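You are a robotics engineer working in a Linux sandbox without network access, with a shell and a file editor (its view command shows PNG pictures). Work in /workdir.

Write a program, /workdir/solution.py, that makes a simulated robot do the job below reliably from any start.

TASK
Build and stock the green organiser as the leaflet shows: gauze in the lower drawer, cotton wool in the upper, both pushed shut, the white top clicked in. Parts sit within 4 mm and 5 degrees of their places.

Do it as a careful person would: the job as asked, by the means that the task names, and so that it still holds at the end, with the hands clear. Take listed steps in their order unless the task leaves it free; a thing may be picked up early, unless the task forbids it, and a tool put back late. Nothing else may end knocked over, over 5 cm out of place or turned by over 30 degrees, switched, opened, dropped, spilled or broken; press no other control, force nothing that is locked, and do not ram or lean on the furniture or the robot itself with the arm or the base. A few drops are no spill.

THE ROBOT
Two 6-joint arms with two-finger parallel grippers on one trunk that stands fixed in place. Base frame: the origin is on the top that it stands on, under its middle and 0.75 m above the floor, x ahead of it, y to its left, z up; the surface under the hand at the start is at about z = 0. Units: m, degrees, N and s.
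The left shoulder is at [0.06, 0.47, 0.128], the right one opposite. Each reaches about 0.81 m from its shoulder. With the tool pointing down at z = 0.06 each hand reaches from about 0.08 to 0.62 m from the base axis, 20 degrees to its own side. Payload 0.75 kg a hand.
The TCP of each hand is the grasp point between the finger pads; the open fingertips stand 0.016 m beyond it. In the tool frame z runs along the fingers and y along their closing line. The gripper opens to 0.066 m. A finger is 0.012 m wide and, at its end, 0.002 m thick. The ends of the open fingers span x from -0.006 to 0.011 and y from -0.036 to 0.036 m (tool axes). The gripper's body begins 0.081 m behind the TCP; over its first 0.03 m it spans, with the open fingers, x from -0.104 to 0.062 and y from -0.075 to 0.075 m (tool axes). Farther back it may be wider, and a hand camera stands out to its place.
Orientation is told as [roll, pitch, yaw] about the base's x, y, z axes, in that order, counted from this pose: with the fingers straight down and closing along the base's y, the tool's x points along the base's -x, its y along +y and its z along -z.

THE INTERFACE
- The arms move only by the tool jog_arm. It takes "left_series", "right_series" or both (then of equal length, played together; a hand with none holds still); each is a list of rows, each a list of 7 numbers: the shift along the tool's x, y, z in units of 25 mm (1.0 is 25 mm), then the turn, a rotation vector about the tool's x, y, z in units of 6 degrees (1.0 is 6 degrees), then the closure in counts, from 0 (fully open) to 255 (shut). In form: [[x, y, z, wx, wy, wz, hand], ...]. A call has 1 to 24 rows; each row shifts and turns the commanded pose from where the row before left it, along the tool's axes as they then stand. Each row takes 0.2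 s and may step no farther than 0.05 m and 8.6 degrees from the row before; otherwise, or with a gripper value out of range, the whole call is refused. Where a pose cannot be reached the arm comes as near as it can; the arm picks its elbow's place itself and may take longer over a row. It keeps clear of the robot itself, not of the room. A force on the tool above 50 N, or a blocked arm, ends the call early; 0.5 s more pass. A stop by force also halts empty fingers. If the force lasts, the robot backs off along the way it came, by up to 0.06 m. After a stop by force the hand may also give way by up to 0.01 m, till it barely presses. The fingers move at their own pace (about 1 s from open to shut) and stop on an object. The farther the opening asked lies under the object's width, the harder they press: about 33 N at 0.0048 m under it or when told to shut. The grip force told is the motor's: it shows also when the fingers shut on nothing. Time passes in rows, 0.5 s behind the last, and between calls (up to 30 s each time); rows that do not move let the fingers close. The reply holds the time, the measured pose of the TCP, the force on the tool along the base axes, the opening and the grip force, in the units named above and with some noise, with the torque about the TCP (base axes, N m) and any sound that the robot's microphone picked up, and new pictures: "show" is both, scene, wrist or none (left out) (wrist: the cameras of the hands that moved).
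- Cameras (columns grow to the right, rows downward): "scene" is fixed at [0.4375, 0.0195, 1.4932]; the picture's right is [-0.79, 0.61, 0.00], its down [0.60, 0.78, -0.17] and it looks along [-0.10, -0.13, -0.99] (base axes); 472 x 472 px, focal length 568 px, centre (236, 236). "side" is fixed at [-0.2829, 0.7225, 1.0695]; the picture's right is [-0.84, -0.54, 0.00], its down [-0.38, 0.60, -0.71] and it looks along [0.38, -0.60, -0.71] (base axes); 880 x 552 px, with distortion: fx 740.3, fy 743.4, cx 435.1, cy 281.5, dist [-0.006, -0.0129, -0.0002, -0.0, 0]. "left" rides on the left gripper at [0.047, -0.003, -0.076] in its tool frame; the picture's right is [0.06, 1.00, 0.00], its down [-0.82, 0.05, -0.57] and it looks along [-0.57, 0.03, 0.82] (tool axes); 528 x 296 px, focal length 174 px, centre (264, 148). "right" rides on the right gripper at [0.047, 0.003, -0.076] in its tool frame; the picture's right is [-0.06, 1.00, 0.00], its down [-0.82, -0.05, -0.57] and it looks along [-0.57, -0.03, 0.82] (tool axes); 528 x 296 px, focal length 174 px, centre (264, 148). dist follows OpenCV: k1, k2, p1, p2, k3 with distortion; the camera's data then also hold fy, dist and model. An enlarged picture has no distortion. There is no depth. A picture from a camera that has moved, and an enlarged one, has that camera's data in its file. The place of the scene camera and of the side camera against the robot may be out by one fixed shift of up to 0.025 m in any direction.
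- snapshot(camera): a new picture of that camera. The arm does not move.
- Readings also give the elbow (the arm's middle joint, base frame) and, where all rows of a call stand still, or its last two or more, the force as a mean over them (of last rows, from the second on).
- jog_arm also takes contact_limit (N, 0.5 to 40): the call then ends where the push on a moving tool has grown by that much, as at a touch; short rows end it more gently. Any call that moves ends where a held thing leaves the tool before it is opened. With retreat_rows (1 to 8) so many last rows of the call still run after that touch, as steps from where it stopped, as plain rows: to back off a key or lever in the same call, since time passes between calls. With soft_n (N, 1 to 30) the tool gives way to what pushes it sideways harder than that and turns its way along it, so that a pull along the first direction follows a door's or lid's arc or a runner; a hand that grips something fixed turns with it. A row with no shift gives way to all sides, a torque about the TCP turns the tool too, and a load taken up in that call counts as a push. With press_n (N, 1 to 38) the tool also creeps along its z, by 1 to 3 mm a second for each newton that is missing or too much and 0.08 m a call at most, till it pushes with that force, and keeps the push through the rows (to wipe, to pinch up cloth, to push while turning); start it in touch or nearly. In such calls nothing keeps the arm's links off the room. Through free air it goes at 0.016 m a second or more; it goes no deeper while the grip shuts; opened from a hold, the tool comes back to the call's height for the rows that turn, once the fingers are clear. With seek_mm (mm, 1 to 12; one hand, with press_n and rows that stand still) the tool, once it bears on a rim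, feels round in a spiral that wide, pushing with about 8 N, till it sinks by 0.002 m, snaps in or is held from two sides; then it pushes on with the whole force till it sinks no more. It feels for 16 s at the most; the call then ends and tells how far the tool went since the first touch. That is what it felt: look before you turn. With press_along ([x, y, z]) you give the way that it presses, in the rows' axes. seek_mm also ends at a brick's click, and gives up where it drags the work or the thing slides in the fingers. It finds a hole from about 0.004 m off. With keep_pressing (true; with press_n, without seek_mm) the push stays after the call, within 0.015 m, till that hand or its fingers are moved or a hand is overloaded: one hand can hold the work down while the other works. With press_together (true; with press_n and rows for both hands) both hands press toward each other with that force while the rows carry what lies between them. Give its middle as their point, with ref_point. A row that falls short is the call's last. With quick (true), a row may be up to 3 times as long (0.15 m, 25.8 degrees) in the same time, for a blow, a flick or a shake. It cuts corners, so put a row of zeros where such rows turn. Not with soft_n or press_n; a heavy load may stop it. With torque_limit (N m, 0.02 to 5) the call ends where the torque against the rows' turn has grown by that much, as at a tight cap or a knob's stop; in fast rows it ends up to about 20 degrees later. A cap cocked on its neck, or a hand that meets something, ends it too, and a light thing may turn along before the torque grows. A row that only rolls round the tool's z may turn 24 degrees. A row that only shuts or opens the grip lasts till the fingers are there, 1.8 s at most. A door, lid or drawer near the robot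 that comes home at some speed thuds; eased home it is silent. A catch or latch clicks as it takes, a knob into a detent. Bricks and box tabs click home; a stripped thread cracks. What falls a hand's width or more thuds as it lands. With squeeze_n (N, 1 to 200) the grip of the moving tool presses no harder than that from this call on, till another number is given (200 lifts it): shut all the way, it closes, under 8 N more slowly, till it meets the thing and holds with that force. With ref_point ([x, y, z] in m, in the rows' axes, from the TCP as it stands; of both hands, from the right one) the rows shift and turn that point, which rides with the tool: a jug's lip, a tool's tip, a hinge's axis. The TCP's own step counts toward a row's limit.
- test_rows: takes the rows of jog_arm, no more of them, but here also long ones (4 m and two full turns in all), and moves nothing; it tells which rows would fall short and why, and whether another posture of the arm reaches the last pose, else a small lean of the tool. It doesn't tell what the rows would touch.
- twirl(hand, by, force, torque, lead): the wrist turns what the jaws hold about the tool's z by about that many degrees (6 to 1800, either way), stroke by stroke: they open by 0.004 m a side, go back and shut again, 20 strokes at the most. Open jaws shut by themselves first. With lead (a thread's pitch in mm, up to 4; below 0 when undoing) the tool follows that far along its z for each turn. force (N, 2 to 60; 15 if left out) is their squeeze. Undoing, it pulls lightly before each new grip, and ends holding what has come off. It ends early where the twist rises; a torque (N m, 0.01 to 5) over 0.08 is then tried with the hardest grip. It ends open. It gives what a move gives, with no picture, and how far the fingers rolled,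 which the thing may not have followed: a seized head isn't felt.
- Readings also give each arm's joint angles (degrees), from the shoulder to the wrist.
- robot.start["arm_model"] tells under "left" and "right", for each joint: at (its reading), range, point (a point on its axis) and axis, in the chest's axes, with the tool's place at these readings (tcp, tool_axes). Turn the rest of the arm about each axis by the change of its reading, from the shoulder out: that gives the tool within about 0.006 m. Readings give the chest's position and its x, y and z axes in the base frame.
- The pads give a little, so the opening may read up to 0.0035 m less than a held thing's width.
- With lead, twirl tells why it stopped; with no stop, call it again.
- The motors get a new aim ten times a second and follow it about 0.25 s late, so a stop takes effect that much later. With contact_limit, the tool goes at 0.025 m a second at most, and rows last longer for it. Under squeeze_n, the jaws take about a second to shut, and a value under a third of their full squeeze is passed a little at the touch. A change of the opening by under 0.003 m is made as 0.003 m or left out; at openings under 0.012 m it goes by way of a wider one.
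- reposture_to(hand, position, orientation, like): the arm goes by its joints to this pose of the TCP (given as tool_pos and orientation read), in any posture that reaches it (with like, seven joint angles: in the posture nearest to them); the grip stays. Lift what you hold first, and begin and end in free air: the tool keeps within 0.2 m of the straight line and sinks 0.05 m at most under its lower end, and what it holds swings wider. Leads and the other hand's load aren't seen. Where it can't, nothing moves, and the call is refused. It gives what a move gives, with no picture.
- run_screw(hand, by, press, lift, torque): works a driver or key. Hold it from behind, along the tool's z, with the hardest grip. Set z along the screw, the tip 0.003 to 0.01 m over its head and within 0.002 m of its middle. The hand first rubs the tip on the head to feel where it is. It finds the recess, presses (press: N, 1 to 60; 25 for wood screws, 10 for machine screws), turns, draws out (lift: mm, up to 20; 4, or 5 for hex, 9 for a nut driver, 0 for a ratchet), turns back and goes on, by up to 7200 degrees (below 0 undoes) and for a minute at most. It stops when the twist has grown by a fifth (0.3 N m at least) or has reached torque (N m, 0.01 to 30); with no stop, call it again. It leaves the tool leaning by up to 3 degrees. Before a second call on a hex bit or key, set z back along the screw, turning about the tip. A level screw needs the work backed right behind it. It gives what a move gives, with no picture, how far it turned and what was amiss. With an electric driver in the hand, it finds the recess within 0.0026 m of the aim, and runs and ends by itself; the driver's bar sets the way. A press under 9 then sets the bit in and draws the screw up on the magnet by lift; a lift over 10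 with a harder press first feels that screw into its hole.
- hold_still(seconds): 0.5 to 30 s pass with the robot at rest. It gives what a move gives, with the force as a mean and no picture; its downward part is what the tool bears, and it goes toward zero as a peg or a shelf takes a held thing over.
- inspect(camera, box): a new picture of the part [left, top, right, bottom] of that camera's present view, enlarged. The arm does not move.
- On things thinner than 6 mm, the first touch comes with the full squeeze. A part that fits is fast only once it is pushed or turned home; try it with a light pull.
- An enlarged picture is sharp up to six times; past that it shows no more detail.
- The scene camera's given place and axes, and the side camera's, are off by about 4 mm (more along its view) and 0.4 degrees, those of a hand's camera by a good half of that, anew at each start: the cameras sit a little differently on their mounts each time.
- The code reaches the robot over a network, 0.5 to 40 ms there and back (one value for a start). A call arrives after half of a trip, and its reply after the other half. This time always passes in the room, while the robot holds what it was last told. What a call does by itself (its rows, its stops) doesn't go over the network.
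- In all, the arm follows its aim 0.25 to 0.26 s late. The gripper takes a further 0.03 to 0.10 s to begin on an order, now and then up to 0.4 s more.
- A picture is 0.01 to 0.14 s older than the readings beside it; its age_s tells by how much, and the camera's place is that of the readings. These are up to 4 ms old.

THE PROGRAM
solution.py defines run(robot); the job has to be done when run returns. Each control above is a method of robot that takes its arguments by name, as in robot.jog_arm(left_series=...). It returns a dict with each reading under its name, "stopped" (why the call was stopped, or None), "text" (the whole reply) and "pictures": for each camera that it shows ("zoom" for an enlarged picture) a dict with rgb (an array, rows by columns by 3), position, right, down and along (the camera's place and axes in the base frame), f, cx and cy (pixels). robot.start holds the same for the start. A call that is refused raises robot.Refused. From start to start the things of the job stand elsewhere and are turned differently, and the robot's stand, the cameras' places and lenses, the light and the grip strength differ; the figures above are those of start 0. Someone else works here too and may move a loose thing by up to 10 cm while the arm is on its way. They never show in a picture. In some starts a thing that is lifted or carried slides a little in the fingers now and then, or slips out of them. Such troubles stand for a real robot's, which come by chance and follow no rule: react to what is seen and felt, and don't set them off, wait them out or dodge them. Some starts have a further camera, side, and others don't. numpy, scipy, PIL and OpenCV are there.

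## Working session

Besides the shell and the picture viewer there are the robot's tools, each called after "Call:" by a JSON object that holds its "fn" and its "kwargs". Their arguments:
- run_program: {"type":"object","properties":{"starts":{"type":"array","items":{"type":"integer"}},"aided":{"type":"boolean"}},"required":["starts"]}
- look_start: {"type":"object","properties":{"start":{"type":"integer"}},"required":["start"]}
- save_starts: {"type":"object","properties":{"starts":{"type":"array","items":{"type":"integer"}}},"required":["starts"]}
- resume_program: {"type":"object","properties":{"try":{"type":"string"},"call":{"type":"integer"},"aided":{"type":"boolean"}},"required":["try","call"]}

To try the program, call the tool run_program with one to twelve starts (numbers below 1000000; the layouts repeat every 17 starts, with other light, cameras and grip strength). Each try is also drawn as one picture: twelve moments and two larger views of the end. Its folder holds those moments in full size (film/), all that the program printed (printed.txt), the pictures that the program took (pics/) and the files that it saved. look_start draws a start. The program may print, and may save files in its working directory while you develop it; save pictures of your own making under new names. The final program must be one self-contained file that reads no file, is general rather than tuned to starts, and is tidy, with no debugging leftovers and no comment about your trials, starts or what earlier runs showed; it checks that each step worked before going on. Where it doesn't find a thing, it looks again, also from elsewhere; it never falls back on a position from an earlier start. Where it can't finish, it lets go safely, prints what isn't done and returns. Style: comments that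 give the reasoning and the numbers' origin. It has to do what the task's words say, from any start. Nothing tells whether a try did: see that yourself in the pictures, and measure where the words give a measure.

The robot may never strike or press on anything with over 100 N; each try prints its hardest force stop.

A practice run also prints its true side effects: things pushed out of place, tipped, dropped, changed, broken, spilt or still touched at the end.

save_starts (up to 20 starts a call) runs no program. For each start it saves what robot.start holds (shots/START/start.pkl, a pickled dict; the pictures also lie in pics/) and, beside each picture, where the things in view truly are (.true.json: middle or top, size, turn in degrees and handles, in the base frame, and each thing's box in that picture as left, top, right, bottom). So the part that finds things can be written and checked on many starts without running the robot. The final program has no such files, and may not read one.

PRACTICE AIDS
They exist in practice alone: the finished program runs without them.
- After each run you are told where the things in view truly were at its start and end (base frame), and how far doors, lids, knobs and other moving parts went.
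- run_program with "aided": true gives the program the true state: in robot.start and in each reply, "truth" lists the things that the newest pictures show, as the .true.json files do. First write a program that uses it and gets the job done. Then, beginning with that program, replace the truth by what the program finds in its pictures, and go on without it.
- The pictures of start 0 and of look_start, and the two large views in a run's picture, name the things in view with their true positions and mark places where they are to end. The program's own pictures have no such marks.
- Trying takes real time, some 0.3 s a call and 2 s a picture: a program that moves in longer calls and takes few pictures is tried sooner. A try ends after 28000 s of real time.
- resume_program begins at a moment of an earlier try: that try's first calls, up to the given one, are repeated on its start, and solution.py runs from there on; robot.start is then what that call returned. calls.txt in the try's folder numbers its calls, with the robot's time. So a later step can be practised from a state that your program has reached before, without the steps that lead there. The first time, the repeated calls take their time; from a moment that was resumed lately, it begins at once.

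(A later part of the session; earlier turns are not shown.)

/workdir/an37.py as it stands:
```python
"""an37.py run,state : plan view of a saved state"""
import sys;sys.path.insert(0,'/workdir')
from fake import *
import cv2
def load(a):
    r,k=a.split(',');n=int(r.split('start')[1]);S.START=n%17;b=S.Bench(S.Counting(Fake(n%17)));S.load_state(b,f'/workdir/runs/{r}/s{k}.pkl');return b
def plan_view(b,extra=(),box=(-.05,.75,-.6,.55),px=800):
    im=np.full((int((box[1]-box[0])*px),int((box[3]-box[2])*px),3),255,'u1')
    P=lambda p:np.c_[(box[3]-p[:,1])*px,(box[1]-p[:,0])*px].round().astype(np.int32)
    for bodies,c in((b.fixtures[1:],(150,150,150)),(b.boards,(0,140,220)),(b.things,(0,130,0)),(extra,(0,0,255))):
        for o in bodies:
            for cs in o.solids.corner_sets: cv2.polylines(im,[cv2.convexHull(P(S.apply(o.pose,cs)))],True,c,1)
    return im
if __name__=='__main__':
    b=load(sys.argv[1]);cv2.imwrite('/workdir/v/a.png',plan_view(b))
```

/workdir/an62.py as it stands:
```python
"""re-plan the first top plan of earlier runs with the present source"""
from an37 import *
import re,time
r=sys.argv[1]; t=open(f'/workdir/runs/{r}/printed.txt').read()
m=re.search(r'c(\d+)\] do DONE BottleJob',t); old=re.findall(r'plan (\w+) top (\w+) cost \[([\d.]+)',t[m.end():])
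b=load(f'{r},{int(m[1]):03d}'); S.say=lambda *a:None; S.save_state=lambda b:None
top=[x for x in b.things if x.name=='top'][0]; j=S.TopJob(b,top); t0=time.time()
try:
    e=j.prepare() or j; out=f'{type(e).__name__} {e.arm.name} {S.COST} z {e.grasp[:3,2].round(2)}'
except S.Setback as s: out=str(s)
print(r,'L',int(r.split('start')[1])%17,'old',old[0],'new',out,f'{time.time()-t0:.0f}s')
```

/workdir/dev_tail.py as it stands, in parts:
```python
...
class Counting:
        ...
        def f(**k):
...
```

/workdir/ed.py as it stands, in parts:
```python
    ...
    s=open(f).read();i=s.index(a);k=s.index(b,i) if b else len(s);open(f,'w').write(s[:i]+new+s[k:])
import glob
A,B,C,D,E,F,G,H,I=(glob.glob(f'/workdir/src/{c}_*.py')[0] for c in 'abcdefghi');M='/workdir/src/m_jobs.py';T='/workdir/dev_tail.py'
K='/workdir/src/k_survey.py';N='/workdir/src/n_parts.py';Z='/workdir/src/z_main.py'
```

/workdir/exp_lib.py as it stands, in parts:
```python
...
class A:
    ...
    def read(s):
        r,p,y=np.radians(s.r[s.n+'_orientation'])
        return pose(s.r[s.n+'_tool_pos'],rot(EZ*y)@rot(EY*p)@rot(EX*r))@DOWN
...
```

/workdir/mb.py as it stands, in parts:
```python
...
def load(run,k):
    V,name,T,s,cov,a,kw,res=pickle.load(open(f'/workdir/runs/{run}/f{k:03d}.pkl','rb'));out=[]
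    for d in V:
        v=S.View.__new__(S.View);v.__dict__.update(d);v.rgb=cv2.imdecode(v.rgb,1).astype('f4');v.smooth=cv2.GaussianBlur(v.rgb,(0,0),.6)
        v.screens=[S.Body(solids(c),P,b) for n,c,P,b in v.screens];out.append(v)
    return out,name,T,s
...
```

```bash
cd /workdir && cat src/z_main.py && cat dev_tail.py
```

```text
# --------------------------------------------------------------------------------------
# The whole job
# --------------------------------------------------------------------------------------

def list_jobs(bench):
    """Finds all parts and returns the leaflet's steps, in its order."""
    shell = bench.shell
    kit = (("dividers' board", RACK), ("drawer", DRAWER), ("drawer", DRAWER), ("gauze", GAUZE), ("cotton wool", COTTON),
           ("top", TOP), ("bottle", BOTTLE))
    rack, *drawers, gauze, cotton, top, bottle = bench.lost = [Thing(name, shape, pose(), shell.scale) for name, shape in kit]
    roll_call(bench)
    if bench.lost:
        raise Setback("not found: " + ", ".join(thing.name for thing in bench.lost))
    # The drawers are alike. The one that stands nearer to the slots goes first, so that it is out of the way.
    lower, upper = sorted(drawers, key=lambda drawer: norm(drawer.centre - (shell.pose @ shell.at(BAY_X, -160))[:3, 3]))
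    lower.name, upper.name = "lower drawer", "upper drawer"
    return [*(DividerJob(bench, thing, divider) for thing, divider in zip(unpack(bench, rack), DIVIDERS)),
            DrawerJob(bench, lower), StockJob(bench, gauze), DrawerJob(bench, upper, RAIL), StockJob(bench, cotton, RAIL),
            BottleJob(bench, bottle), TopJob(bench, top)]


def run(robot):
    bench, jobs = Bench(robot), []
    try:
        get_bearings(bench)
        jobs = list_jobs(bench)
        while jobs:
            jobs[0].do()
            jobs.pop(0)
        print("The organiser is built and stocked.")
    except (Setback, robot.Refused) as setback:
        print(f"Stopped, {setback}. Not done: {', '.join(job.thing.name for job in jobs) or 'all steps'}.")
    with suppress(Setback, robot.Refused):
        for arm in bench.arms:
            if arm.hand.load:
                let_go(arm)
        clear_view(bench)


# ======================= development only =======================
import os, pickle, time, traceback
np.set_printoptions(precision=2, suppress=True, linewidth=200)
U6 = np.array([1e3, 1e3, 1e3, 1 / DEG, 1 / DEG, 1 / DEG])
START = int(os.getcwd().split('start')[-1]) if 'start' in os.getcwd() else 0
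T0 = time.time(); COUNT = [0, 0]; BENCH = []
def say(*a):
    print(f'[{time.time()-T0:4.0f}s c{COUNT[0]}]', *a, flush=True)
def true_things(word, s=None):
    return [t for t in TRUTH[(START if s is None else s) % 17]['things'] if word in t['name']]
def true_shell(s=None):
    t = true_things('shell', s)[0]
    return level(*t['centre'][:2], t['foot_top_z'][0], t['yaw'] * DEG), t['size'][0] / .24
def overlay(name, view, items, S=1.5):
    im = (255 * (np.clip(view.rgb[:, :, ::-1], 0, 255) / 255) ** .7).astype('u1'); im = cv2.resize(im, None, fx=S, fy=S, interpolation=cv2.INTER_CUBIC)
    for k, (thing, T) in enumerate(items):
        for p in view.without(thing).edges(thing.shape, T, thing.scale)[1]:
            cv2.circle(im, tuple(np.round(((p + .5) * S - .5) * 8).astype(int)), 5, [(0, 0, 255), (255, 0, 255), (0, 200, 255)][k % 3], -1, cv2.LINE_AA, 3)
    cv2.imwrite(name + '.jpg', im, [1, 85])
def packed(view):
    return view.but(rgb=cv2.imencode('.png', view.rgb.astype('u1'))[1], smooth=None,
                    screens=[(getattr(b, 'name', ''), b.solids.corner_sets, b.pose, b.berth) for b in view.screens]).__dict__
_locate = locate
def locate(view, thing, covariance, *a, **k):
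    t = time.time(); fit = _locate(view, thing, covariance, *a, **k); COUNT[1] += 1
    say(f'fit {COUNT[1]:03d} {thing.name}{"*" if a and a[0] else ""}: match {fit.match:.2f} sup {fit.support:.0f} ev {fit.evidence:.0f} d', numbers(inverse(thing.pose) @ fit.pose) * U6, 'sd', np.sqrt(np.diag(fit.covariance))[:6] * U6, f'{time.time()-t:.1f}s')
    pickle.dump(([packed(view.without(thing))], thing.name, thing.pose, thing.scale, covariance, a, k, fit.pose), open(f'f{COUNT[1]:03d}.pkl', 'wb'))
    return fit
_triangulate = triangulate
def triangulate(views, thing, covariance, *a):
    global locate
    t = time.time(); l, locate = locate, _locate
    try: fit, part = _triangulate(views, thing, covariance, *a)
    finally: locate = l
    COUNT[1] += 1
    say(f'fit {COUNT[1]:03d} {thing.name}{"*" if a else ""}: {part.start or 0}-{part.stop} match {fit.match:.2f} sup {fit.support:.0f} ev {fit.evidence:.0f} d', fit.drift[:6] * U6, 'sd', np.sqrt(np.diag(fit.covariance))[:6] * U6, f'{time.time()-t:.1f}s')
    pickle.dump(([packed(v.without(thing)) for v in views], thing.name, thing.pose, thing.scale, covariance, a, {}, fit.pose), open(f'f{COUNT[1]:03d}.pkl', 'wb'))
    return fit, part
LATEST = {}
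class Counting:
    def __init__(s, robot): s.robot = robot; s.start = robot.start; s.Refused = robot.Refused; s.log = open('replies.txt', 'w')
    def __getattr__(s, n):
        def f(**k):
            r = getattr(s.robot, n)(**k); COUNT[0] += 1
            if n != 'inspect':
                s.last = r; s.log.write(f'--- {COUNT[0]} {n} {[(a, b if "series" not in a else len(b)) for a, b in k.items()]}\n{r["text"]}\n'); s.log.flush()
            if r.get('stopped'): say('STOPPED', r['stopped'])
            for name in {t['name'] for t in r.get('truth') or []}: LATEST[name] = [dict(t, call=COUNT[0]) for t in r['truth'] if t['name'] == name]
            for line in r['text'].split('\n'):
                if any(w in line.lower() for w in ('sound', 'hear', 'click', 'thud')): say('SOUND', line, [(a, b) for a, b in r.items() if 'hear' in a or 'sound' in a])
            return r
        return f
WORDS = {SHELL: 'shell', DRAWER: 'green drawer', GAUZE: 'gauze', COTTON: 'folded', BOTTLE: 'spirit', TOP: 'organiser top', **{d.shape: d.name.replace('left', 'low').replace('right', 'low') for d in DIVIDERS}}
def true_in_shell(bench, thing):
    """centre and yaw in the shell: believed minus true"""
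    c = [t for n, ts in LATEST.items() if WORDS[thing.shape] in n for t in ts if t['call'] > COUNT[0] - 2]; s = LATEST.get('green organiser shell')
    if not c or not s: return ''
    t = min(c, key=lambda t: norm(t['centre'] - thing.centre)); s = s[0]; W = level(*s['centre'][:2], s['foot_top_z'][0], s['yaw'] * DEG)
    rel = inverse(bench.shell.pose) @ thing.pose
    return f"ERR {(apply(rel, thing.solids.middle) - apply(inverse(W), t['centre'])) * 1e3} yaw {wrap(yaw_of(rel) / DEG - t['yaw'] + s['yaw'], 90):.1f} tilt {t['tilt']} z {t['foot_top_z']} shell {s['centre']} {s['yaw']}"
MOVES = []
_follow = Arm.follow
def follow(self, postures, *a, **k):
    q0, d0 = self.joints, self.droop.copy()
    try: return _follow(self, postures, *a, **k)
    finally: MOVES.append(dict(call=COUNT[0], arm=self.name, q0=q0, path=np.array(postures), q1=self.joints, aim=self.chain.joints(self.command) + self.offsets, droop=d0, offsets=self.offsets.copy(), force=self.bench.robot.last[self.name + '_ft_force']))
Arm.follow = follow
def truth_room(bench, berth):
    R, L = map(np.array, (TRUTH[START % 17]['room'], TRUTH[START % 17]['leaflet'])); bench.furnish(R, Thing('leaflet', LEAFLET, L, 1., berth))
def true_pose(t, shape, sc):
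    T = level(*t['centre'], t['yaw'] * DEG)
    if t['tilt'] > 60: T = level(*t['centre'], -80 * DEG) @ turn(EY, math.pi / 2)
    return T @ pose(-shape.middle * sc)
def truth_things(bench):
    W, sc = true_shell(); bench.shell.resize(W, sc); bench.table = W[2, 3]; bench.things = [bench.shell]; bench.shell_origin = W; truth_room(bench, .005)
    for a in bench.arms: a.berth = 0.
    out = {}
    for name, word, k, shape in (('drawer', 'green drawer', 0, DRAWER), ('drawer2', 'green drawer', 1, DRAWER), ('gauze', 'gauze', 0, GAUZE), ('cotton', 'folded', 0, COTTON), ('bottle', 'spirit', 0, BOTTLE), ('top', 'organiser top', 0, TOP)):
        out[name] = Thing(name, shape, true_pose(true_things(word)[k], shape, sc), sc)
    t = true_things('low long')[0]
    rack = Thing('rack', RACK, level(*t['centre'][:2], W[2, 3], t['yaw'] * DEG) @ shift(y=59 * MM * sc), sc)
    bench.things += [rack, *out.values()]; bench.unseen = []
    bench.lenses['scene'].camera = pickle.load(open('/workdir/cams.pkl', 'rb'))[START]
    out.update({t.name: t for t in unpack(bench, rack)})
    return out
def truth_jobs(bench):
    T = truth_things(bench); D = sorted([T['drawer'], T['drawer2']], key=lambda t: norm(t.centre - apply(bench.shell.pose, (-.07, -.16, 0))))
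    return [DividerJob(bench, T[d.name], d) for d in DIVIDERS] + [DrawerJob(bench, D[0]), StockJob(bench, T['gauze']), DrawerJob(bench, D[1], RAIL), StockJob(bench, T['cotton'], RAIL), BottleJob(bench, T['bottle']), TopJob(bench, T['top'])]
def _after(name, show):
    f = globals()[name]
    def g(*a, **k):
        t = time.time(); r = f(*a, **k); say(name, show(r, *a), f'{time.time()-t:.1f}s'); return r
    globals()[name] = g
def start_error(thing):
    c = true_things(WORDS.get(thing.shape, '?'))
    return (min((thing.centre - t['centre'] for t in c), key=norm) * 1e3).round() if c else ''
_after('adjust', lambda r, b, S: r.round(1).tolist())
_after('clear_view', lambda r, b: [a.tool[:3, 3] for a in b.arms])
_after('get_bearings', lambda r, b: f"shell err {numbers(inverse(true_shell()[0]) @ b.shell.pose) * U6} {b.shell.scale:.3f}/{true_shell()[1]:.3f} room {(numbers(inverse(np.array(TRUTH[START % 17]['room'])) @ b.fixtures[-1].pose) * U6)[[0, 1, 5]]} {[(a.offsets / DEG).round(1) for a in b.arms]}")
_after('examine', lambda r, b, thing, T: f'{thing.name} {r} at {thing.placed(T).centre * 100} err {start_error(thing) if r else ""}')
_after('roll_call', lambda r, b, *a: [t.name for t in b.lost])
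_after('unpack', lambda r, b, rack: [np.ptp(x.solids.corners, axis=0) for x in b.boards])
def _wrap(cls, name, show):
    f = getattr(cls, name)
    def g(self, *a, **k):
        t = time.time(); r = f(self, *a, **k); say(name, show(self, r), f'{time.time()-t:.1f}s'); return r
    setattr(cls, name, g)
_wrap(Job, 'plan', lambda s, r: f'{type(s).__name__} {s.thing.name} {s.arm.name} cost {COST} at {s.grasp[:3, 3] * 1e3} z {s.grasp[:3, 2]} x {s.grasp[:3, 0]} end {s.way[-1][:3, 3] * 1e3 / s.thing.scale}')
_wrap(Job, 'take', lambda s, r: ('width', s.bench.robot.last[s.arm.name + '_gripper_width'], s.bench.robot.last[s.arm.name + '_grip_force']))
_wrap(Watch, 'measure', lambda s, r: f"{numbers(inverse(s.bench.shell.pose) @ s.thing.pose) * U6 / np.repeat([s.thing.scale, 1], 3)} cam {numbers(inverse(s.site) @ s.error @ s.site) * U6} {true_in_shell(s.bench, s.thing)}")
_wrap(Job, 'do', lambda s, r: f'DONE {type(s).__name__} {s.thing.name} {s.offset() if hasattr(s, "home") else ""}')
_wrap(Job, 'reach_for', lambda s, r: f'{s.arm.name} cost {COST} z {r[:3, 2]} width {s.bench.robot.last[s.arm.name + "_gripper_width"]}')
_wrap(Watch, '__init__', lambda s, r: apply(inverse(s.bench.shell.pose), (s.arm.other.tool @ s.arm.other.mount)[:3, 3]) * 1e3)
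_run = run
def verdict(robot):
    if not robot.start.get('truth'): return
    ts = robot.robot.snapshot(camera='scene')['truth']; s = [t for t in ts if 'shell' in t['name']][0]; sc = true_shell()[1]
    W = level(*s['centre'][:2], s['foot_top_z'][0], s['yaw'] * DEG)
    homes = [(WORDS[d.shape], (*d.seat[:2], FLOOR)) for d in DIVIDERS] + [('green drawer', (BAY_X, -76 + DRAWER_Y + DRAWER.middle[1] / MM, z)) for z in (FLOOR, RAIL)]
    homes += [('gauze', (BAY_X, -1.3, FLOOR + 1.8)), ('folded', (BAY_X, -1.3, RAIL + 1.8)), ('spirit', ((TRAY_X + PLATE + TRAY_RIGHT) / 2, BACK_ROW, FLOOR)), ('organiser top', (BAY_X, 0, LEDGE))]
    out = []
    for w, h in homes:
        c = [(apply(inverse(W), (*t['centre'][:2], t['foot_top_z'][0])) * 1e3 - np.array(h) * sc, t) for t in ts if w in t['name']]
        if not c: out.append(w + ' ?'); continue
        e, t = min(c, key=lambda x: norm(x[0]))
        out.append(f"{''.join(x[0] for x in w.split()) if ' ' in w else w[:3]}({','.join('%.0f' % v for v in e.round() + 0)}{'' if w == 'spirit' else ';%.0f' % wrap(t['yaw'] - s['yaw'], 90)}{' T%s' % t['tilt'] if t['tilt'] > 2 else ''})")
    say('VERDICT', *out)
def main(robot): _run(robot); verdict(robot)
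def run(robot):
    try: main(Counting(robot))
    except Exception as e: say('CRASH', repr(e)[:300], [(x.name, x.lineno) for x in traceback.extract_tb(e.__traceback__)[-12:]])
    pickle.dump(MOVES, open('moves.pkl', 'wb')); say('end'); print('\n' * 3000)
_rate = rate
def rate(arm, costs, tools, stages, *a):
    r = _rate(arm, costs, tools, stages, *a)
    if len(r) and os.environ.get('WHY'):
        q = arm.chain.joints(np.array(tools)); st = arm.strain(q); total = costs + st.max(1)
        say('rate:', arm.name, 'reach per pose', np.isfinite(st).sum(0), 'all', np.isfinite(total).sum(), 'of', len(total), 'good', np.isfinite(r).sum(), 'best', r.min())
        for i in np.argsort(total)[:np.isfinite(total).sum()][::max(1, np.isfinite(total).sum() // 4)] if r.min() == np.inf else [r.argmin()]:
            out = []
            for part, hand, obstacles in stages:
                c = [arm.clearance(q[i, part], hand, [b]) for b in obstacles]; k = int(np.argmin([x.min() for x in c])); b = obstacles[k]
                out.append((getattr(b, 'name', 'fix%d' % (arm.bench.fixtures.index(b) if b in arm.bench.fixtures else -1)), (c[k] * 1e3).round().tolist()))
            say('   z', tools[i][1][:3, 2], out)
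    return r
_cheapest = cheapest
def cheapest(options, *a):
    options = list(options); COST[:] = [round(float(min([o[0] for o in options], default=np.inf)), 2)]; return _cheapest(options, *a)
COST = []

SHAPES = dict(shell=SHELL, rack=RACK, drawer=DRAWER, gauze=GAUZE, cotton=COTTON, bottle=BOTTLE, top=TOP, **{d.name: d.shape for d in DIVIDERS})
def save_state(bench):
    key = {v: k for k, v in SHAPES.items()}
    pickle.dump(dict(start=START, table=bench.table, room=bench.fixtures[-1].pose, leaflet=bench.fixtures[2].pose, berth=bench.fixtures[-1].berth, boards=[(b.solids.corner_sets, b.pose, b.berth) for b in bench.boards],
        things=[(t.name, key[t.shape], t.pose, t.scale, t.berth, 0) for t in bench.things], scene=bench.lenses['scene'].camera,
        arms=[dict(offsets=a.offsets, mount=a.mount, read_tool=a.read_tool, command=a.command, droop=a.droop, closure=a.closure, berth=a.berth,
                   hand=(a.hand.opening, a.hand.load and bench.things.index(a.hand.load), a.hand.grip)) for a in bench.arms]), open(f's{COUNT[0]:03d}.pkl', 'wb'))
def load_state(bench, f):
    s = pickle.load(open(f, 'rb')); bench.table = s['table']; bench.furnish(s['room'], Thing('leaflet', LEAFLET, s['leaflet'], 1., s['berth'])); bench.unseen = []; bench.lenses['scene'].camera = s['scene']
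    bench.boards = [Body(Solids(c), T, b) for c, T, b in s['boards']]
    bench.things = [Thing(n, SHAPES[k], T, sc, b) for n, k, T, sc, b, _ in s['things']]; bench.shell = next(t for t in bench.things if t.shape is SHELL); bench.shell_origin = bench.shell.pose
    for a, d in zip(bench.arms, s['arms']):
        a.__dict__.update(d); o, l, g = d['hand']; a.hand = Hand(o, l and bench.things[l], g)
def _saving(cls, name):
    f = getattr(cls, name)
    def g(self, *a, **k): save_state(self.bench); return f(self, *a, **k)
    setattr(cls, name, g)
for _n in ('plan', 'bring_over', 'reach_for'): _saving(Job, _n)
def resumed(robot, f):
    robot.start = dict(robot.start, pictures={c: robot.robot.snapshot(camera=c)['pictures'][c] for c in ('scene', 'left', 'right')})
    b = Bench(robot); load_state(b, f); return b
```

```bash
cd /workdir && cp -r src /tmp/src_ctx11 && python3 - <<'E'
s=open('an62.py').read()
s=s.replace("b=load(f'{r},{int(m[1]):03d}')","import glob\nn=min(k for k in (int(f.split('/s')[-1][:-4]) for f in glob.glob(f'/workdir/runs/{r}/s[0-9]*.pkl')) if k>=int(m[1]))\nb=load(f'{r},{n:03d}')")
s=s.replace("r=sys.argv[1]; t=","r=sys.argv[1]; t=")
open('an62.py','w').write(s)
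E
export OMP_NUM_THREADS=1 OPENBLAS_NUM_THREADS=1
ls runs | grep ^030 | xargs -P2 -n1 timeout 250 python3 an62.py 2>&1 | cut -c1-200 | tail -30
```

```text
030_start171 L 1 old ('TopJob', 'right', '3.84') new TopJob right [3.85] z [-0.   -0.79 -0.62] 8s
030_start170 L 0 old ('TopJob', 'right', '3.97') new TopJob right [3.98] z [-0.   -0.83 -0.56] 8s
030_start174 L 4 old ('TopJob', 'right', '2.48') new TopJob right [2.49] z [ 0.79  0.   -0.62] 6s
030_start173 L 3 old ('TopJob', 'right', '6.42') new TopJob right [7.03] z [-0.   -0.73 -0.68] 6s
030_start175 L 5 old ('TopJob', 'right', '3.62') new TopJob right [3.62] z [-0.   -0.79 -0.62] 6s
030_start178 L 8 old ('TopJob', 'right', '7.98') new TopJob right [8.19] z [ 0.07  0.73 -0.68] 6s
030_start179 L 9 old ('TopJob', 'right', '4.85') new TopJob right [4.85] z [ 0.    0.87 -0.5 ] 8s
030_start177 L 7 old ('SetAside', 'right', '5.55') new SetAside right [5.36] z [-0.   -0.83 -0.56] 24s
030_start182 L 12 old ('TopJob', 'right', '1.58') new TopJob right [1.58] z [ 0.24  0.   -0.97] 2s
030_start184 L 14 old ('TopJob', 'right', '1.61') new TopJob right [1.61] z [-0.73  0.   -0.68] 2s
030_start181 L 11 old ('TopJob', 'right', '7.1') new TopJob right [7.46] z [ 0.06 -0.79 -0.61] 9s
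030_start185 L 15 old ('TopJob', 'right', '3.49') new TopJob right [3.49] z [ 0.    0.73 -0.68] 4s
```

```bash
cd /workdir && cat src/a_geometry.py src/b_shapes.py src/c_models.py
```

```text
import copy
import itertools
import math
from contextlib import contextmanager, suppress
from dataclasses import dataclass
from functools import cached_property, lru_cache

import cv2
import numpy as np
from scipy import ndimage
from scipy.linalg import block_diag, eigh
from scipy.optimize import least_squares
from scipy.spatial import ConvexHull
from scipy.spatial.transform import Rotation

MM = 0.001
DEG = math.pi / 180
EX, EY, EZ = np.eye(3)
inverse = np.linalg.inv


class Setback(Exception):
    """A step did not go as planned; the message tells what was seen."""


# --------------------------------------------------------------------------------------
# Poses (4 x 4 matrices)
# --------------------------------------------------------------------------------------

def rot(vector):
    return cv2.Rodrigues(np.asarray(vector, float))[0]


def rotvec(matrix):
    return Rotation.from_matrix(matrix[..., :3, :3]).as_rotvec()


def pose(place=(0, 0, 0), axes=None):
    T = np.eye(4)
    T[:3, 3] = place
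    if axes is not None:
        T[:3, :3] = axes
    return T


def shift(x=0.0, y=0.0, z=0.0):
    return pose((x, y, z))


def turn(axis, angle):
    return pose(axes=rot(np.asarray(axis) * angle))


def swivelled(T, point, axis, degrees):
    """The pose turned by each of the angles about an axis through the point."""
    return [pose(point) @ turn(axis, angle * DEG) @ pose(-point) @ T for angle in degrees]


def apply(T, points):
    return np.asarray(points, float) @ T[:3, :3].T + T[:3, 3]


def apply_each(poses, points):
    return points @ np.swapaxes(poses[:, :3, :3], 1, 2) + poses[:, None, :3, 3]


def scaled(T, scale):
    return pose(T[:3, 3] * scale, T[:3, :3])


def small(step):
    """The pose of six numbers: a shift and a rotation vector."""
    return pose(step[:3], rot(step[3:6]))


def numbers(T):
    return np.r_[T[:3, 3], rotvec(T)]


def adjoint(T):
    """Carries six such numbers from the frame T to the frame in which T is given."""
    axes = T[:3, :3]
    return np.block([[axes, np.cross(T[:3, 3], axes.T).T], [np.zeros((3, 3)), axes]])


def gap(A, B):
    """Distance and angle between two poses."""
    step = numbers(inverse(A) @ B)
    return norm(step[:3]), norm(step[3:])


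def between(A, B, part):
    return A @ small(numbers(inverse(A) @ B) * part)


def norm(vector):
    return float(np.linalg.norm(vector))


def unit(vectors):
    vectors = np.asarray(vectors, float)
    return vectors / (np.linalg.norm(vectors, axis=-1, keepdims=True) + 1e-12)


def yaw_of(T):
    return math.atan2(T[1, 0], T[0, 0])


def wrap(angle, period=2 * math.pi):
    return (angle + period / 2) % period - period / 2


def level(x, y, z, yaw):
    return pose((x, y, z), rot(EZ * yaw))


# The tool's pose at orientation [0, 0, 0]: fingers down, closing along y.
DOWN = pose(axes=np.diag([-1.0, 1.0, -1.0]))
HALF_TURNS = (np.eye(4), turn(EZ, math.pi))


# --------------------------------------------------------------------------------------
# Shapes: unions of convex solids, with points along their edges and on their faces
# --------------------------------------------------------------------------------------

def box(xs, ys, zs):
    return np.array([(x, y, z) for x in xs for y in ys for z in zs], float)


def grid(xs, ys, step):
    return box(*(np.arange(low, high + step / 2, step) for low, high in (xs, ys)), (0,))


def prism(outline, zs):
    return np.array([(x, y, z) for x, y in outline for z in zs], float)


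def ring(radius, z, count=24):
    angles = np.arange(count) * 2 * math.pi / count
    return np.c_[radius * np.cos(angles), radius * np.sin(angles), np.full(count, z)]


def drum(radius, foot, top):
    return np.vstack([ring(radius, foot, 8), ring(radius, top, 8)])


def creases(hull):
    """The hull's edges, as the two faces that meet there and the two corners."""
    normals = hull.equations[:, :3]
    for a, neighbours in enumerate(hull.neighbors):
        for opposite, b in enumerate(neighbours):
            if a < b and normals[a] @ normals[b] < 0.999:
                yield (a, b, *np.delete(hull.simplices[a], opposite))


class Solids:
    """Convex solids, each given by its corners; tells what lies in them or behind them."""

    def __init__(self, corner_sets):
        self.corner_sets = [np.asarray(corners, float) for corners in corner_sets]
        self.hulls = [ConvexHull(corners) for corners in self.corner_sets]
        planes = [np.unique(hull.equations.round(7), axis=0) for hull in self.hulls]
        self.planes = np.vstack(planes)
        self.firsts = np.cumsum([0] + [len(p) for p in planes[:-1]])
        self.corners = np.vstack(self.corner_sets)
        self.low, self.high = self.corners.min(0), self.corners.max(0)
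        self.middle = (self.low + self.high) / 2
        self.bounds = box(*zip(self.low, self.high))

    @cached_property
    def wire(self):
        """Points along the solids' edges, closer together on small solids."""
        points = [self.corners]
        for corners, hull in zip(self.corner_sets, self.hulls):
            for a, b, i, j in creases(hull):
                length = norm(corners[i] - corners[j])
                points.append(np.linspace(corners[i], corners[j], 2 + int(length / (3 * MM + 0.02 * length)))[1:-1])
        return np.vstack(points)

    def near(self, low, high, berth=0.0):
        """Which of the boxes, given by their lowest and highest corners, reach into the bounds?"""
        return ((high > self.low - berth) & (low < self.high + berth)).all(-1)

    def distance(self, points):
        """Below zero inside; outside, never more than the true distance."""
        heights = points @ self.planes[:, :3].T + self.planes[:, 3]
        return np.maximum.reduceat(heights, self.firsts, axis=-1).min(-1)

    def cut(self, eye, points, berth=0.0):
        """For each point: does the straight line from the eye to it pass through a solid?"""
        hit = self.near(np.minimum(points, eye), np.maximum(points, eye), berth)
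        if hit.any():
            at_eye = (self.planes[:, :3] @ eye + self.planes[:, 3] - berth).astype(np.float32)
            rate = ((points[hit] - eye) @ self.planes[:, :3].T).astype(np.float32)
            rate[np.abs(rate) < 1e-12] = 1e-12
            crossing = -at_eye / rate
            enters = np.maximum.reduceat(np.where(rate < 0, crossing, 0), self.firsts, axis=1)
            leaves = np.minimum.reduceat(np.where(rate > 0, crossing, 1), self.firsts, axis=1)
            hit[hit] = (np.maximum(enters, 0) < np.minimum(leaves, 1)).any(1)
        return hit

    def gaps(self, other, poses, enough):
        """Distances to other solids at each of their poses in this frame, up to `enough`."""
        gaps = np.full(len(poses), enough)
        bounds = apply_each(poses, other.bounds)
        close = np.flatnonzero(self.near(bounds.min(1), bounds.max(1), enough))
        if len(close):
            for a, b, relative in ((self, other, poses[close]), (other, self, inverse(poses[close]))):
                points = apply_each(relative, b.wire)
                which, index = np.nonzero(a.near(points, points, enough))
                if len(which):
                    np.minimum.at(gaps, close[which], a.distance(points[which, index]))
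        return gaps


def solids_mm(*corner_sets):
    return Solids([np.asarray(corners, float) * MM for corners in corner_sets])


class Shape(Solids):
    """A thing to be found in pictures. Corners and marks are given in mm at scale 1.

    paint: a colour's name, or a function that names the colour of each point in mm.
    marks: printed or punched outlines, as rows of point, direction, lighter side and the face's normal.
    rounded: whether its edges show only where they are its outline.
    roughness: by how many mm the real outline strays from the model's.
    """

    def __init__(self, corner_sets, paint, marks=(), spacing=3.0, rounded=False, roughness=0.0):
        super().__init__([np.asarray(corners, float) * MM for corners in corner_sets])
        self.roughness = roughness * MM
        self._sample_edges(spacing * MM)
        marks = np.reshape(marks, (-1, 4, 3))
        self.points = np.vstack([self.points, marks[:, 0] * MM])
        self.along = np.vstack([self.along, unit(marks[:, 1])])
        self.lighter = np.vstack([self.lighter, unit(marks[:, 2])])
        self.faces = np.vstack([self.faces, marks[:, [3, 3]]])
        self.round = np.r_[self.round | rounded, np.zeros(len(marks), bool)]
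        self.weight = np.r_[self.weight, np.ones(len(marks))]
        self._sample_faces(2 * spacing * MM)
        self.colours = np.array([paint(*p) if callable(paint) else paint for p in self.skin / MM])

    def _sample_edges(self, spacing):
        ends, parts, faces, first = [], [], [], 0
        for hull, corners in zip(self.hulls, self.corner_sets):
            for a, b, i, j in creases(hull):
                count = round(norm(corners[i] - corners[j]) / spacing + 0.1)
                parts += list((np.arange(count) + 0.5) / max(count, 1))
                ends += [(first + i, first + j)] * count
                faces += [hull.equations[[a, b], :3]] * count
            first += len(corners)
        ends, parts, faces = np.array(ends), np.array(parts), np.array(faces)
        start, span = self.corners[ends[:, 0]], self.corners[ends[:, 1]] - self.corners[ends[:, 0]]
        points, along = start + span * parts[:, None], unit(span)

        # Where solids touch, an edge may be flush or a hollow corner: probe a circle round it.
        angles = (np.arange(24) + 0.5) * math.pi / 12
        across = np.cross(along, faces[:, 0])
        filled = np.mean([self.distance(points + 0.2 * MM * (math.cos(a) * faces[:, 0] + math.sin(a) * across)) < 0
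                          for a in angles], axis=0)
        bend = np.arccos(np.clip((faces[:, 0] * faces[:, 1]).sum(1), -1, 1))
        outward = unit(faces.sum(1))
        free = self.distance(points + 0.2 * MM * outward) > 0
        ridge = free & (filled < (math.pi - bend) / (2 * math.pi) + 0.06)
        hollow = (filled > 0.62) & (filled < 0.9)
        # Light comes from above, so along a ridge the face that looks up is the lighter one.
        upward = (faces[:, :, 2].max(1) > 0.8) & ridge & (bend > 50 * DEG)
        lighter = -unit(outward * (1, 1, 0)) * upward[:, None]
        faces[hollow] = 0

        keep = ridge | hollow
        self.ends, self.parts = ends[keep], parts[keep]
        self.points, self.along, self.faces = points[keep], along[keep], faces[keep]
        self.lighter, self.round = lighter[keep], (ridge & (bend < 35 * DEG))[keep]
        self.weight = np.where(hollow, 0.25, 1.0)[keep]

    def _sample_faces(self, spacing):
        random = np.random.default_rng(0)
        triangles = np.vstack([c[h.simplices] for h, c in zip(self.hulls, self.corner_sets)])
        normals = np.vstack([h.equations[:, :3] for h in self.hulls])
        areas = np.linalg.norm(np.cross(triangles[:, 1] - triangles[:, 0], triangles[:, 2] - triangles[:, 0]), axis=1) / 2
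        count = int(np.clip(areas.sum() / spacing ** 2, 300, 1500))
        which = np.searchsorted(np.cumsum(areas), (np.arange(count) + 0.5) / count * areas.sum())
        points = np.einsum("nk,nkj->nj", random.dirichlet(np.ones(3), count), triangles[which])
        outside = self.distance(points + 0.2 * MM * normals[which]) > 0
        self.skin, self.skin_normals = points[outside], normals[which][outside]

    def edges_seen(self, eye):
        """Indices of the edge points that show from the eye (in the shape's frame)."""
        rays = unit(eye - self.points)
        facing = np.einsum("nkj,nj->nk", self.faces, rays)
        index = np.flatnonzero((facing.max(1) >= 0) & (~self.round | (facing.min(1) <= 0)))
        lifted = self.points[index] + 0.1 * MM * self.faces[index].sum(1) + 0.3 * MM * rays[index]
        return index[~self.cut(eye, lifted)]

    def skin_seen(self, eye):
        index = np.flatnonzero((unit(eye - self.skin) * self.skin_normals).sum(1) > 0.2)
        return index[~self.cut(eye, self.skin[index] + 0.2 * MM * self.skin_normals[index])]


# --------------------------------------------------------------------------------------
# The kit. Lengths are mm, measured from enlarged pictures and given for a shell 240 mm wide;
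# the whole kit comes in one common scale, which is found from the shell.
# Shell frame: x to the right as seen from the drawers' side, y to the back, z up from its foot.
# --------------------------------------------------------------------------------------

FLOOR, FRONT, RIM = 2.2, 42.5, 99.6      # heights of the floor, the front wall and the tall walls
INSIDE_Y = 73.4                          # inner faces of the front and back walls
BAY_LEFT, BAY_RIGHT = -117.4, -31.3      # inner faces of the drawers' bay
BAY_X = (BAY_LEFT + BAY_RIGHT) / 2
RAIL, LEDGE = 46.5, 92.0                 # what the upper drawer and the top rest on
TRAY_LEFT, TRAY_RIGHT = -28.8, 117.4     # inner faces of the part that takes the dividers
TRAY_X = (TRAY_LEFT + TRAY_RIGHT) / 2
LOW_Y, TALL_Y = -23.0, 18.9              # grooves of the long dividers
THIRD = 24.35                            # grooves of the low short dividers, from the tray's middle
PLATE = 1.42                             # half a divider's thickness
DRAWER_X, DRAWER_Y, DRAWER_Z = 41.9, 74.7, 39.0
TOP_X, TOP_Y, TOP_Z = 42.3, 72.55, 16.4


def groove(x, y, facing, foot, height):
    """Two ribs with flared tops, standing out from a wall; facing 0 is toward +y."""
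    section = ((1.7, foot), (4.15, foot), (4.15, height), (1.7, height - 4))
    return [apply(level(x, y, 0, facing * DEG), [(side * u, v, z) for u, z in section for v in (0, 3.6)])
            for side in (-1, 1)]


def floor_holes():
    """The tray's floor has patches of oval holes, lying and standing by turns."""
    patches = [(k * 48.45, -48.75, 2, 2) for k in (-1, 0, 1)] + [(0, -2.05, 9, 1)] + [(k * 37.3, 47.45, 4, 1) for k in (-1, 1)]
    marks = []
    for x, y, columns, rows in patches:
        for i, j in itertools.product(range(2 * columns + 1), range(2 * rows + 1)):
            if (i + j) % 2 == 0:
                a, b, phase = (2.0, 3.15, 0) if j % 2 else (3.15, 2.0, math.pi / 2)
                for angle in phase + np.arange(6) * math.pi / 3:
                    c, s = math.cos(angle), math.sin(angle)
                    point = (TRAY_X + x + (i - columns) * 6.01 + a * c, y + (j - rows) * 6.71 + b * s, FLOOR)
                    marks.append([point, (-a * s, b * c, 0), (b * c, a * s, 0), EZ])
    return marks


def make_shell():
    def corner(radius, k):   # the rounded front right corner
        return 108.5 + radius * math.sin(k * math.pi / 8), -64.5 - radius * math.cos(k * math.pi / 8)

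    bay = BAY_LEFT, BAY_RIGHT
    solids = [prism([(-120, -76), (-120, 76), (120, 76)] + [corner(11.5, k) for k in range(5)], (0, FLOOR)),
              box((-120, BAY_LEFT), (-76, INSIDE_Y), (FLOOR, RIM)),
              box((BAY_RIGHT, TRAY_LEFT), (-76, INSIDE_Y), (FLOOR, RIM)),
              box((-120, 120), (INSIDE_Y, 76), (FLOOR, RIM)),
              box(bay, (-76, -INSIDE_Y), (90.4, RIM)),
              box(bay, (-76, -68.6), (RAIL - 2, RAIL)),
              box((TRAY_LEFT, 108.5), (-76, -INSIDE_Y), (FLOOR, FRONT))]
    solids += [prism([corner(r, j) for r in (8.9, 11.5) for j in (k, k + 1)], (FLOOR, FRONT)) for k in range(4)]
    for xs in ((BAY_LEFT, BAY_LEFT + 6.5), (BAY_RIGHT - 6.5, BAY_RIGHT)):
        solids += [box(xs, (-INSIDE_Y, INSIDE_Y), (LEDGE - 2, LEDGE)), box(xs, (-68.6, INSIDE_Y), (RAIL - 2, RAIL))]
    ys = np.linspace(-64.5, INSIDE_Y, 7)   # the right wall sweeps up toward the back
    zs = np.polyval(np.polyfit([-64.5, -40, 0, 40, INSIDE_Y], [FRONT, 49.9, 61.6, 79.3, RIM], 4), ys)
    solids += [[(x, ys[j], z) for x in (TRAY_RIGHT, 120) for j in (k, k + 1) for z in (FLOOR, zs[j])] for k in range(6)]
    for y, height in ((LOW_Y, 40), (TALL_Y, 60)):
        solids += groove(TRAY_LEFT, y, -90, FLOOR, height) + groove(TRAY_RIGHT, y, 90, FLOOR, height)
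    solids += groove(TRAY_X, INSIDE_Y, 180, FLOOR, 56.7)
    solids += groove(TRAY_X - THIRD, -INSIDE_Y, 0, FLOOR, 37.3) + groove(TRAY_X + THIRD, -INSIDE_Y, 0, FLOOR, 37.3)
    return Shape(solids, "green", floor_holes())


def divider_solids(length, height, grooves=()):
    """A plate along x on its tapered foot, with grooves on both faces."""
    half = length / 2
    solids = [np.vstack([box((-half, half), (-PLATE, PLATE), (6, height)), box((1 - half, half - 1), (-0.7, 0.7), (0,))])]
    for x in grooves:
        solids += groove(x, PLATE, 0, 6, height - 4) + groove(x, -PLATE, 180, 6, height - 4)
    return solids


def make_drawer():
    x, y, heights = DRAWER_X, DRAWER_Y, (1.8, DRAWER_Z)
    solids = [prism([(-x, -y), (x, -y), (x, y - 3.8), (x - 3.3, y), (3.3 - x, y), (-x, y - 3.8)], (0, 1.8)),
              box((-x, x), (-y, 1.9 - y), heights), box((3.3 - x, x - 3.3), (y - 1.9, y), heights),
              box((-9.5, 9.5), (-y - 12, -y), (14.7, 26.5))]
    for side in (-1, 1):
        solids += [box((side * x, side * (x - 1.9)), (1.9 - y, y - 3.8), heights),
                   prism([(side * (x - u), y - v) for u, v in ((0, 3.8), (1.9, 3.8), (3.3, 1.9), (3.3, 0))], heights)]
    return Shape(solids, lambda u, v, w: "knob" if v < -y - 4 else "green")


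def make_top():
    x, y, wall, heights = TOP_X, TOP_Y, 2.5, (3, TOP_Z)
    solids = [np.vstack([box((-x, x), (-y, y), (3,)), box((1 - x, x - 1), (1 - y, y - 1), (0,))]),
              box((wall - x, x - wall), (-1.7, 1.7), heights)]
    for side in (-1, 1):
        solids += [box((-x, x), (side * y, side * (y - wall)), heights),
                   box((side * x, side * (x - wall)), (wall - y, y - wall), heights)]
    return Shape(solids, "white")


def make_bottle():
    def paint(x, y, z):
        return "pale" if z > 96 or 26 < z < 52 else "brown" if 64 < z < 84 or z < 13 else "any"

    bands = [[point, np.cross(EZ, point), EZ * lighter, unit(point * (1, 1, 0))]
             for z, lighter in ((20.5, 1), (56.5, -1), (62.5, 0)) for point in ring(17.1, z, 36)]
    return Shape([np.vstack([ring(15.7, 0), ring(17.1, 4), ring(17.1, 73.5), ring(8, 94)]),
                  np.vstack([ring(10.8, 94), ring(10.8, 110.2)])], paint, bands, spacing=2.5)


def make_cotton():
    outline = [(sx * x, sy * y) for sx in (-1, 1) for sy in (-1, 1) for x, y in ((23, 42), (20.5, 49), (13, 52))]
    return Shape([prism(outline, (0, 23))], "bright", rounded=True, roughness=1.2)


SHELL, DRAWER, TOP, BOTTLE, COTTON = make_shell(), make_drawer(), make_top(), make_bottle(), make_cotton()
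GAUZE = Shape([box((-24.2, 24.2), (-52.4, 52.4), (0, 19.6))], "label", rounded=True)


@dataclass
class Divider:
    name: str
    length: float
    height: float
    grooves: tuple
    racked: tuple        # its place on the board on which the dividers come
    seat: tuple          # x, y and turn (degrees) in the shell
    mouth: float         # height of the lower of the two grooves that take it
    edge: float          # height of the highest edge on which its foot could land
    wall: tuple          # direction of a wall that is higher still and can guide it

    def __post_init__(self):
        self.solids = divider_solids(self.length, self.height, self.grooves)
        self.shape = Shape(self.solids, "white", spacing=2)


FRONT_ROW, BACK_ROW = (LOW_Y - PLATE - INSIDE_Y) / 2, (TALL_Y + PLATE + INSIDE_Y) / 2
DIVIDERS = [Divider("tall long divider", 144.9, 65.6, (0,), (0, -4.8), (TRAY_X, TALL_Y, 0), 60, 70, (-1, 0)),
            Divider("low long divider", 144.9, 43.6, (-THIRD, THIRD), (0, -59), (TRAY_X, LOW_Y, 0), 40, 55, (-1, 0)),
            Divider("left short divider", 47.9, 40.1, (), (-68.7, -113.7), (TRAY_X - THIRD, FRONT_ROW, 90), 40, 46, (0, 0)),
            Divider("right short divider", 47.9, 40.1, (), (-1.5, -113.7), (TRAY_X + THIRD, FRONT_ROW, 90), 40, 46, (0, 0)),
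            Divider("tall short divider", 52.2, 59.9, (), (66.5, -113.7), (TRAY_X, BACK_ROW, 90), 60, 68, (0, 1))]
BOARD = 8.3              # thickness of the boards on which the parts are laid out
RACK = Shape([box((-106.9, 106.9), (-141, 141), (0, BOARD))]
             + [solid + (*d.racked, BOARD) for d in DIVIDERS for solid in d.solids],
             lambda x, y, z: "white" if z > BOARD + 0.1 else "wood" if y < 20 else "any")

# How each thing may rest on the table, the right way up first.
RESTS = {shape: [np.eye(4)] for shape in (SHELL, RACK, DRAWER, GAUZE, COTTON, TOP, BOTTLE)}
RESTS[BOTTLE].append(shift(-50 * MM, 0, 17.1 * MM) @ turn(EY, math.pi / 2))
RESTS.update({d.shape: [np.eye(4), shift(z=(PLATE + 3.6 * bool(d.grooves)) * MM) @ turn(EX, math.pi / 2) @ pose(-d.shape.middle)] for d in DIVIDERS})

# From afar, the things themselves score more than this, and whatever else looks like them scores less.
LIKENESS = {SHELL: 0.25, RACK: 0.25, BOTTLE: 0.22, DRAWER: 0.5, GAUZE: 0.5, COTTON: 0.55, TOP: 0.6}
```

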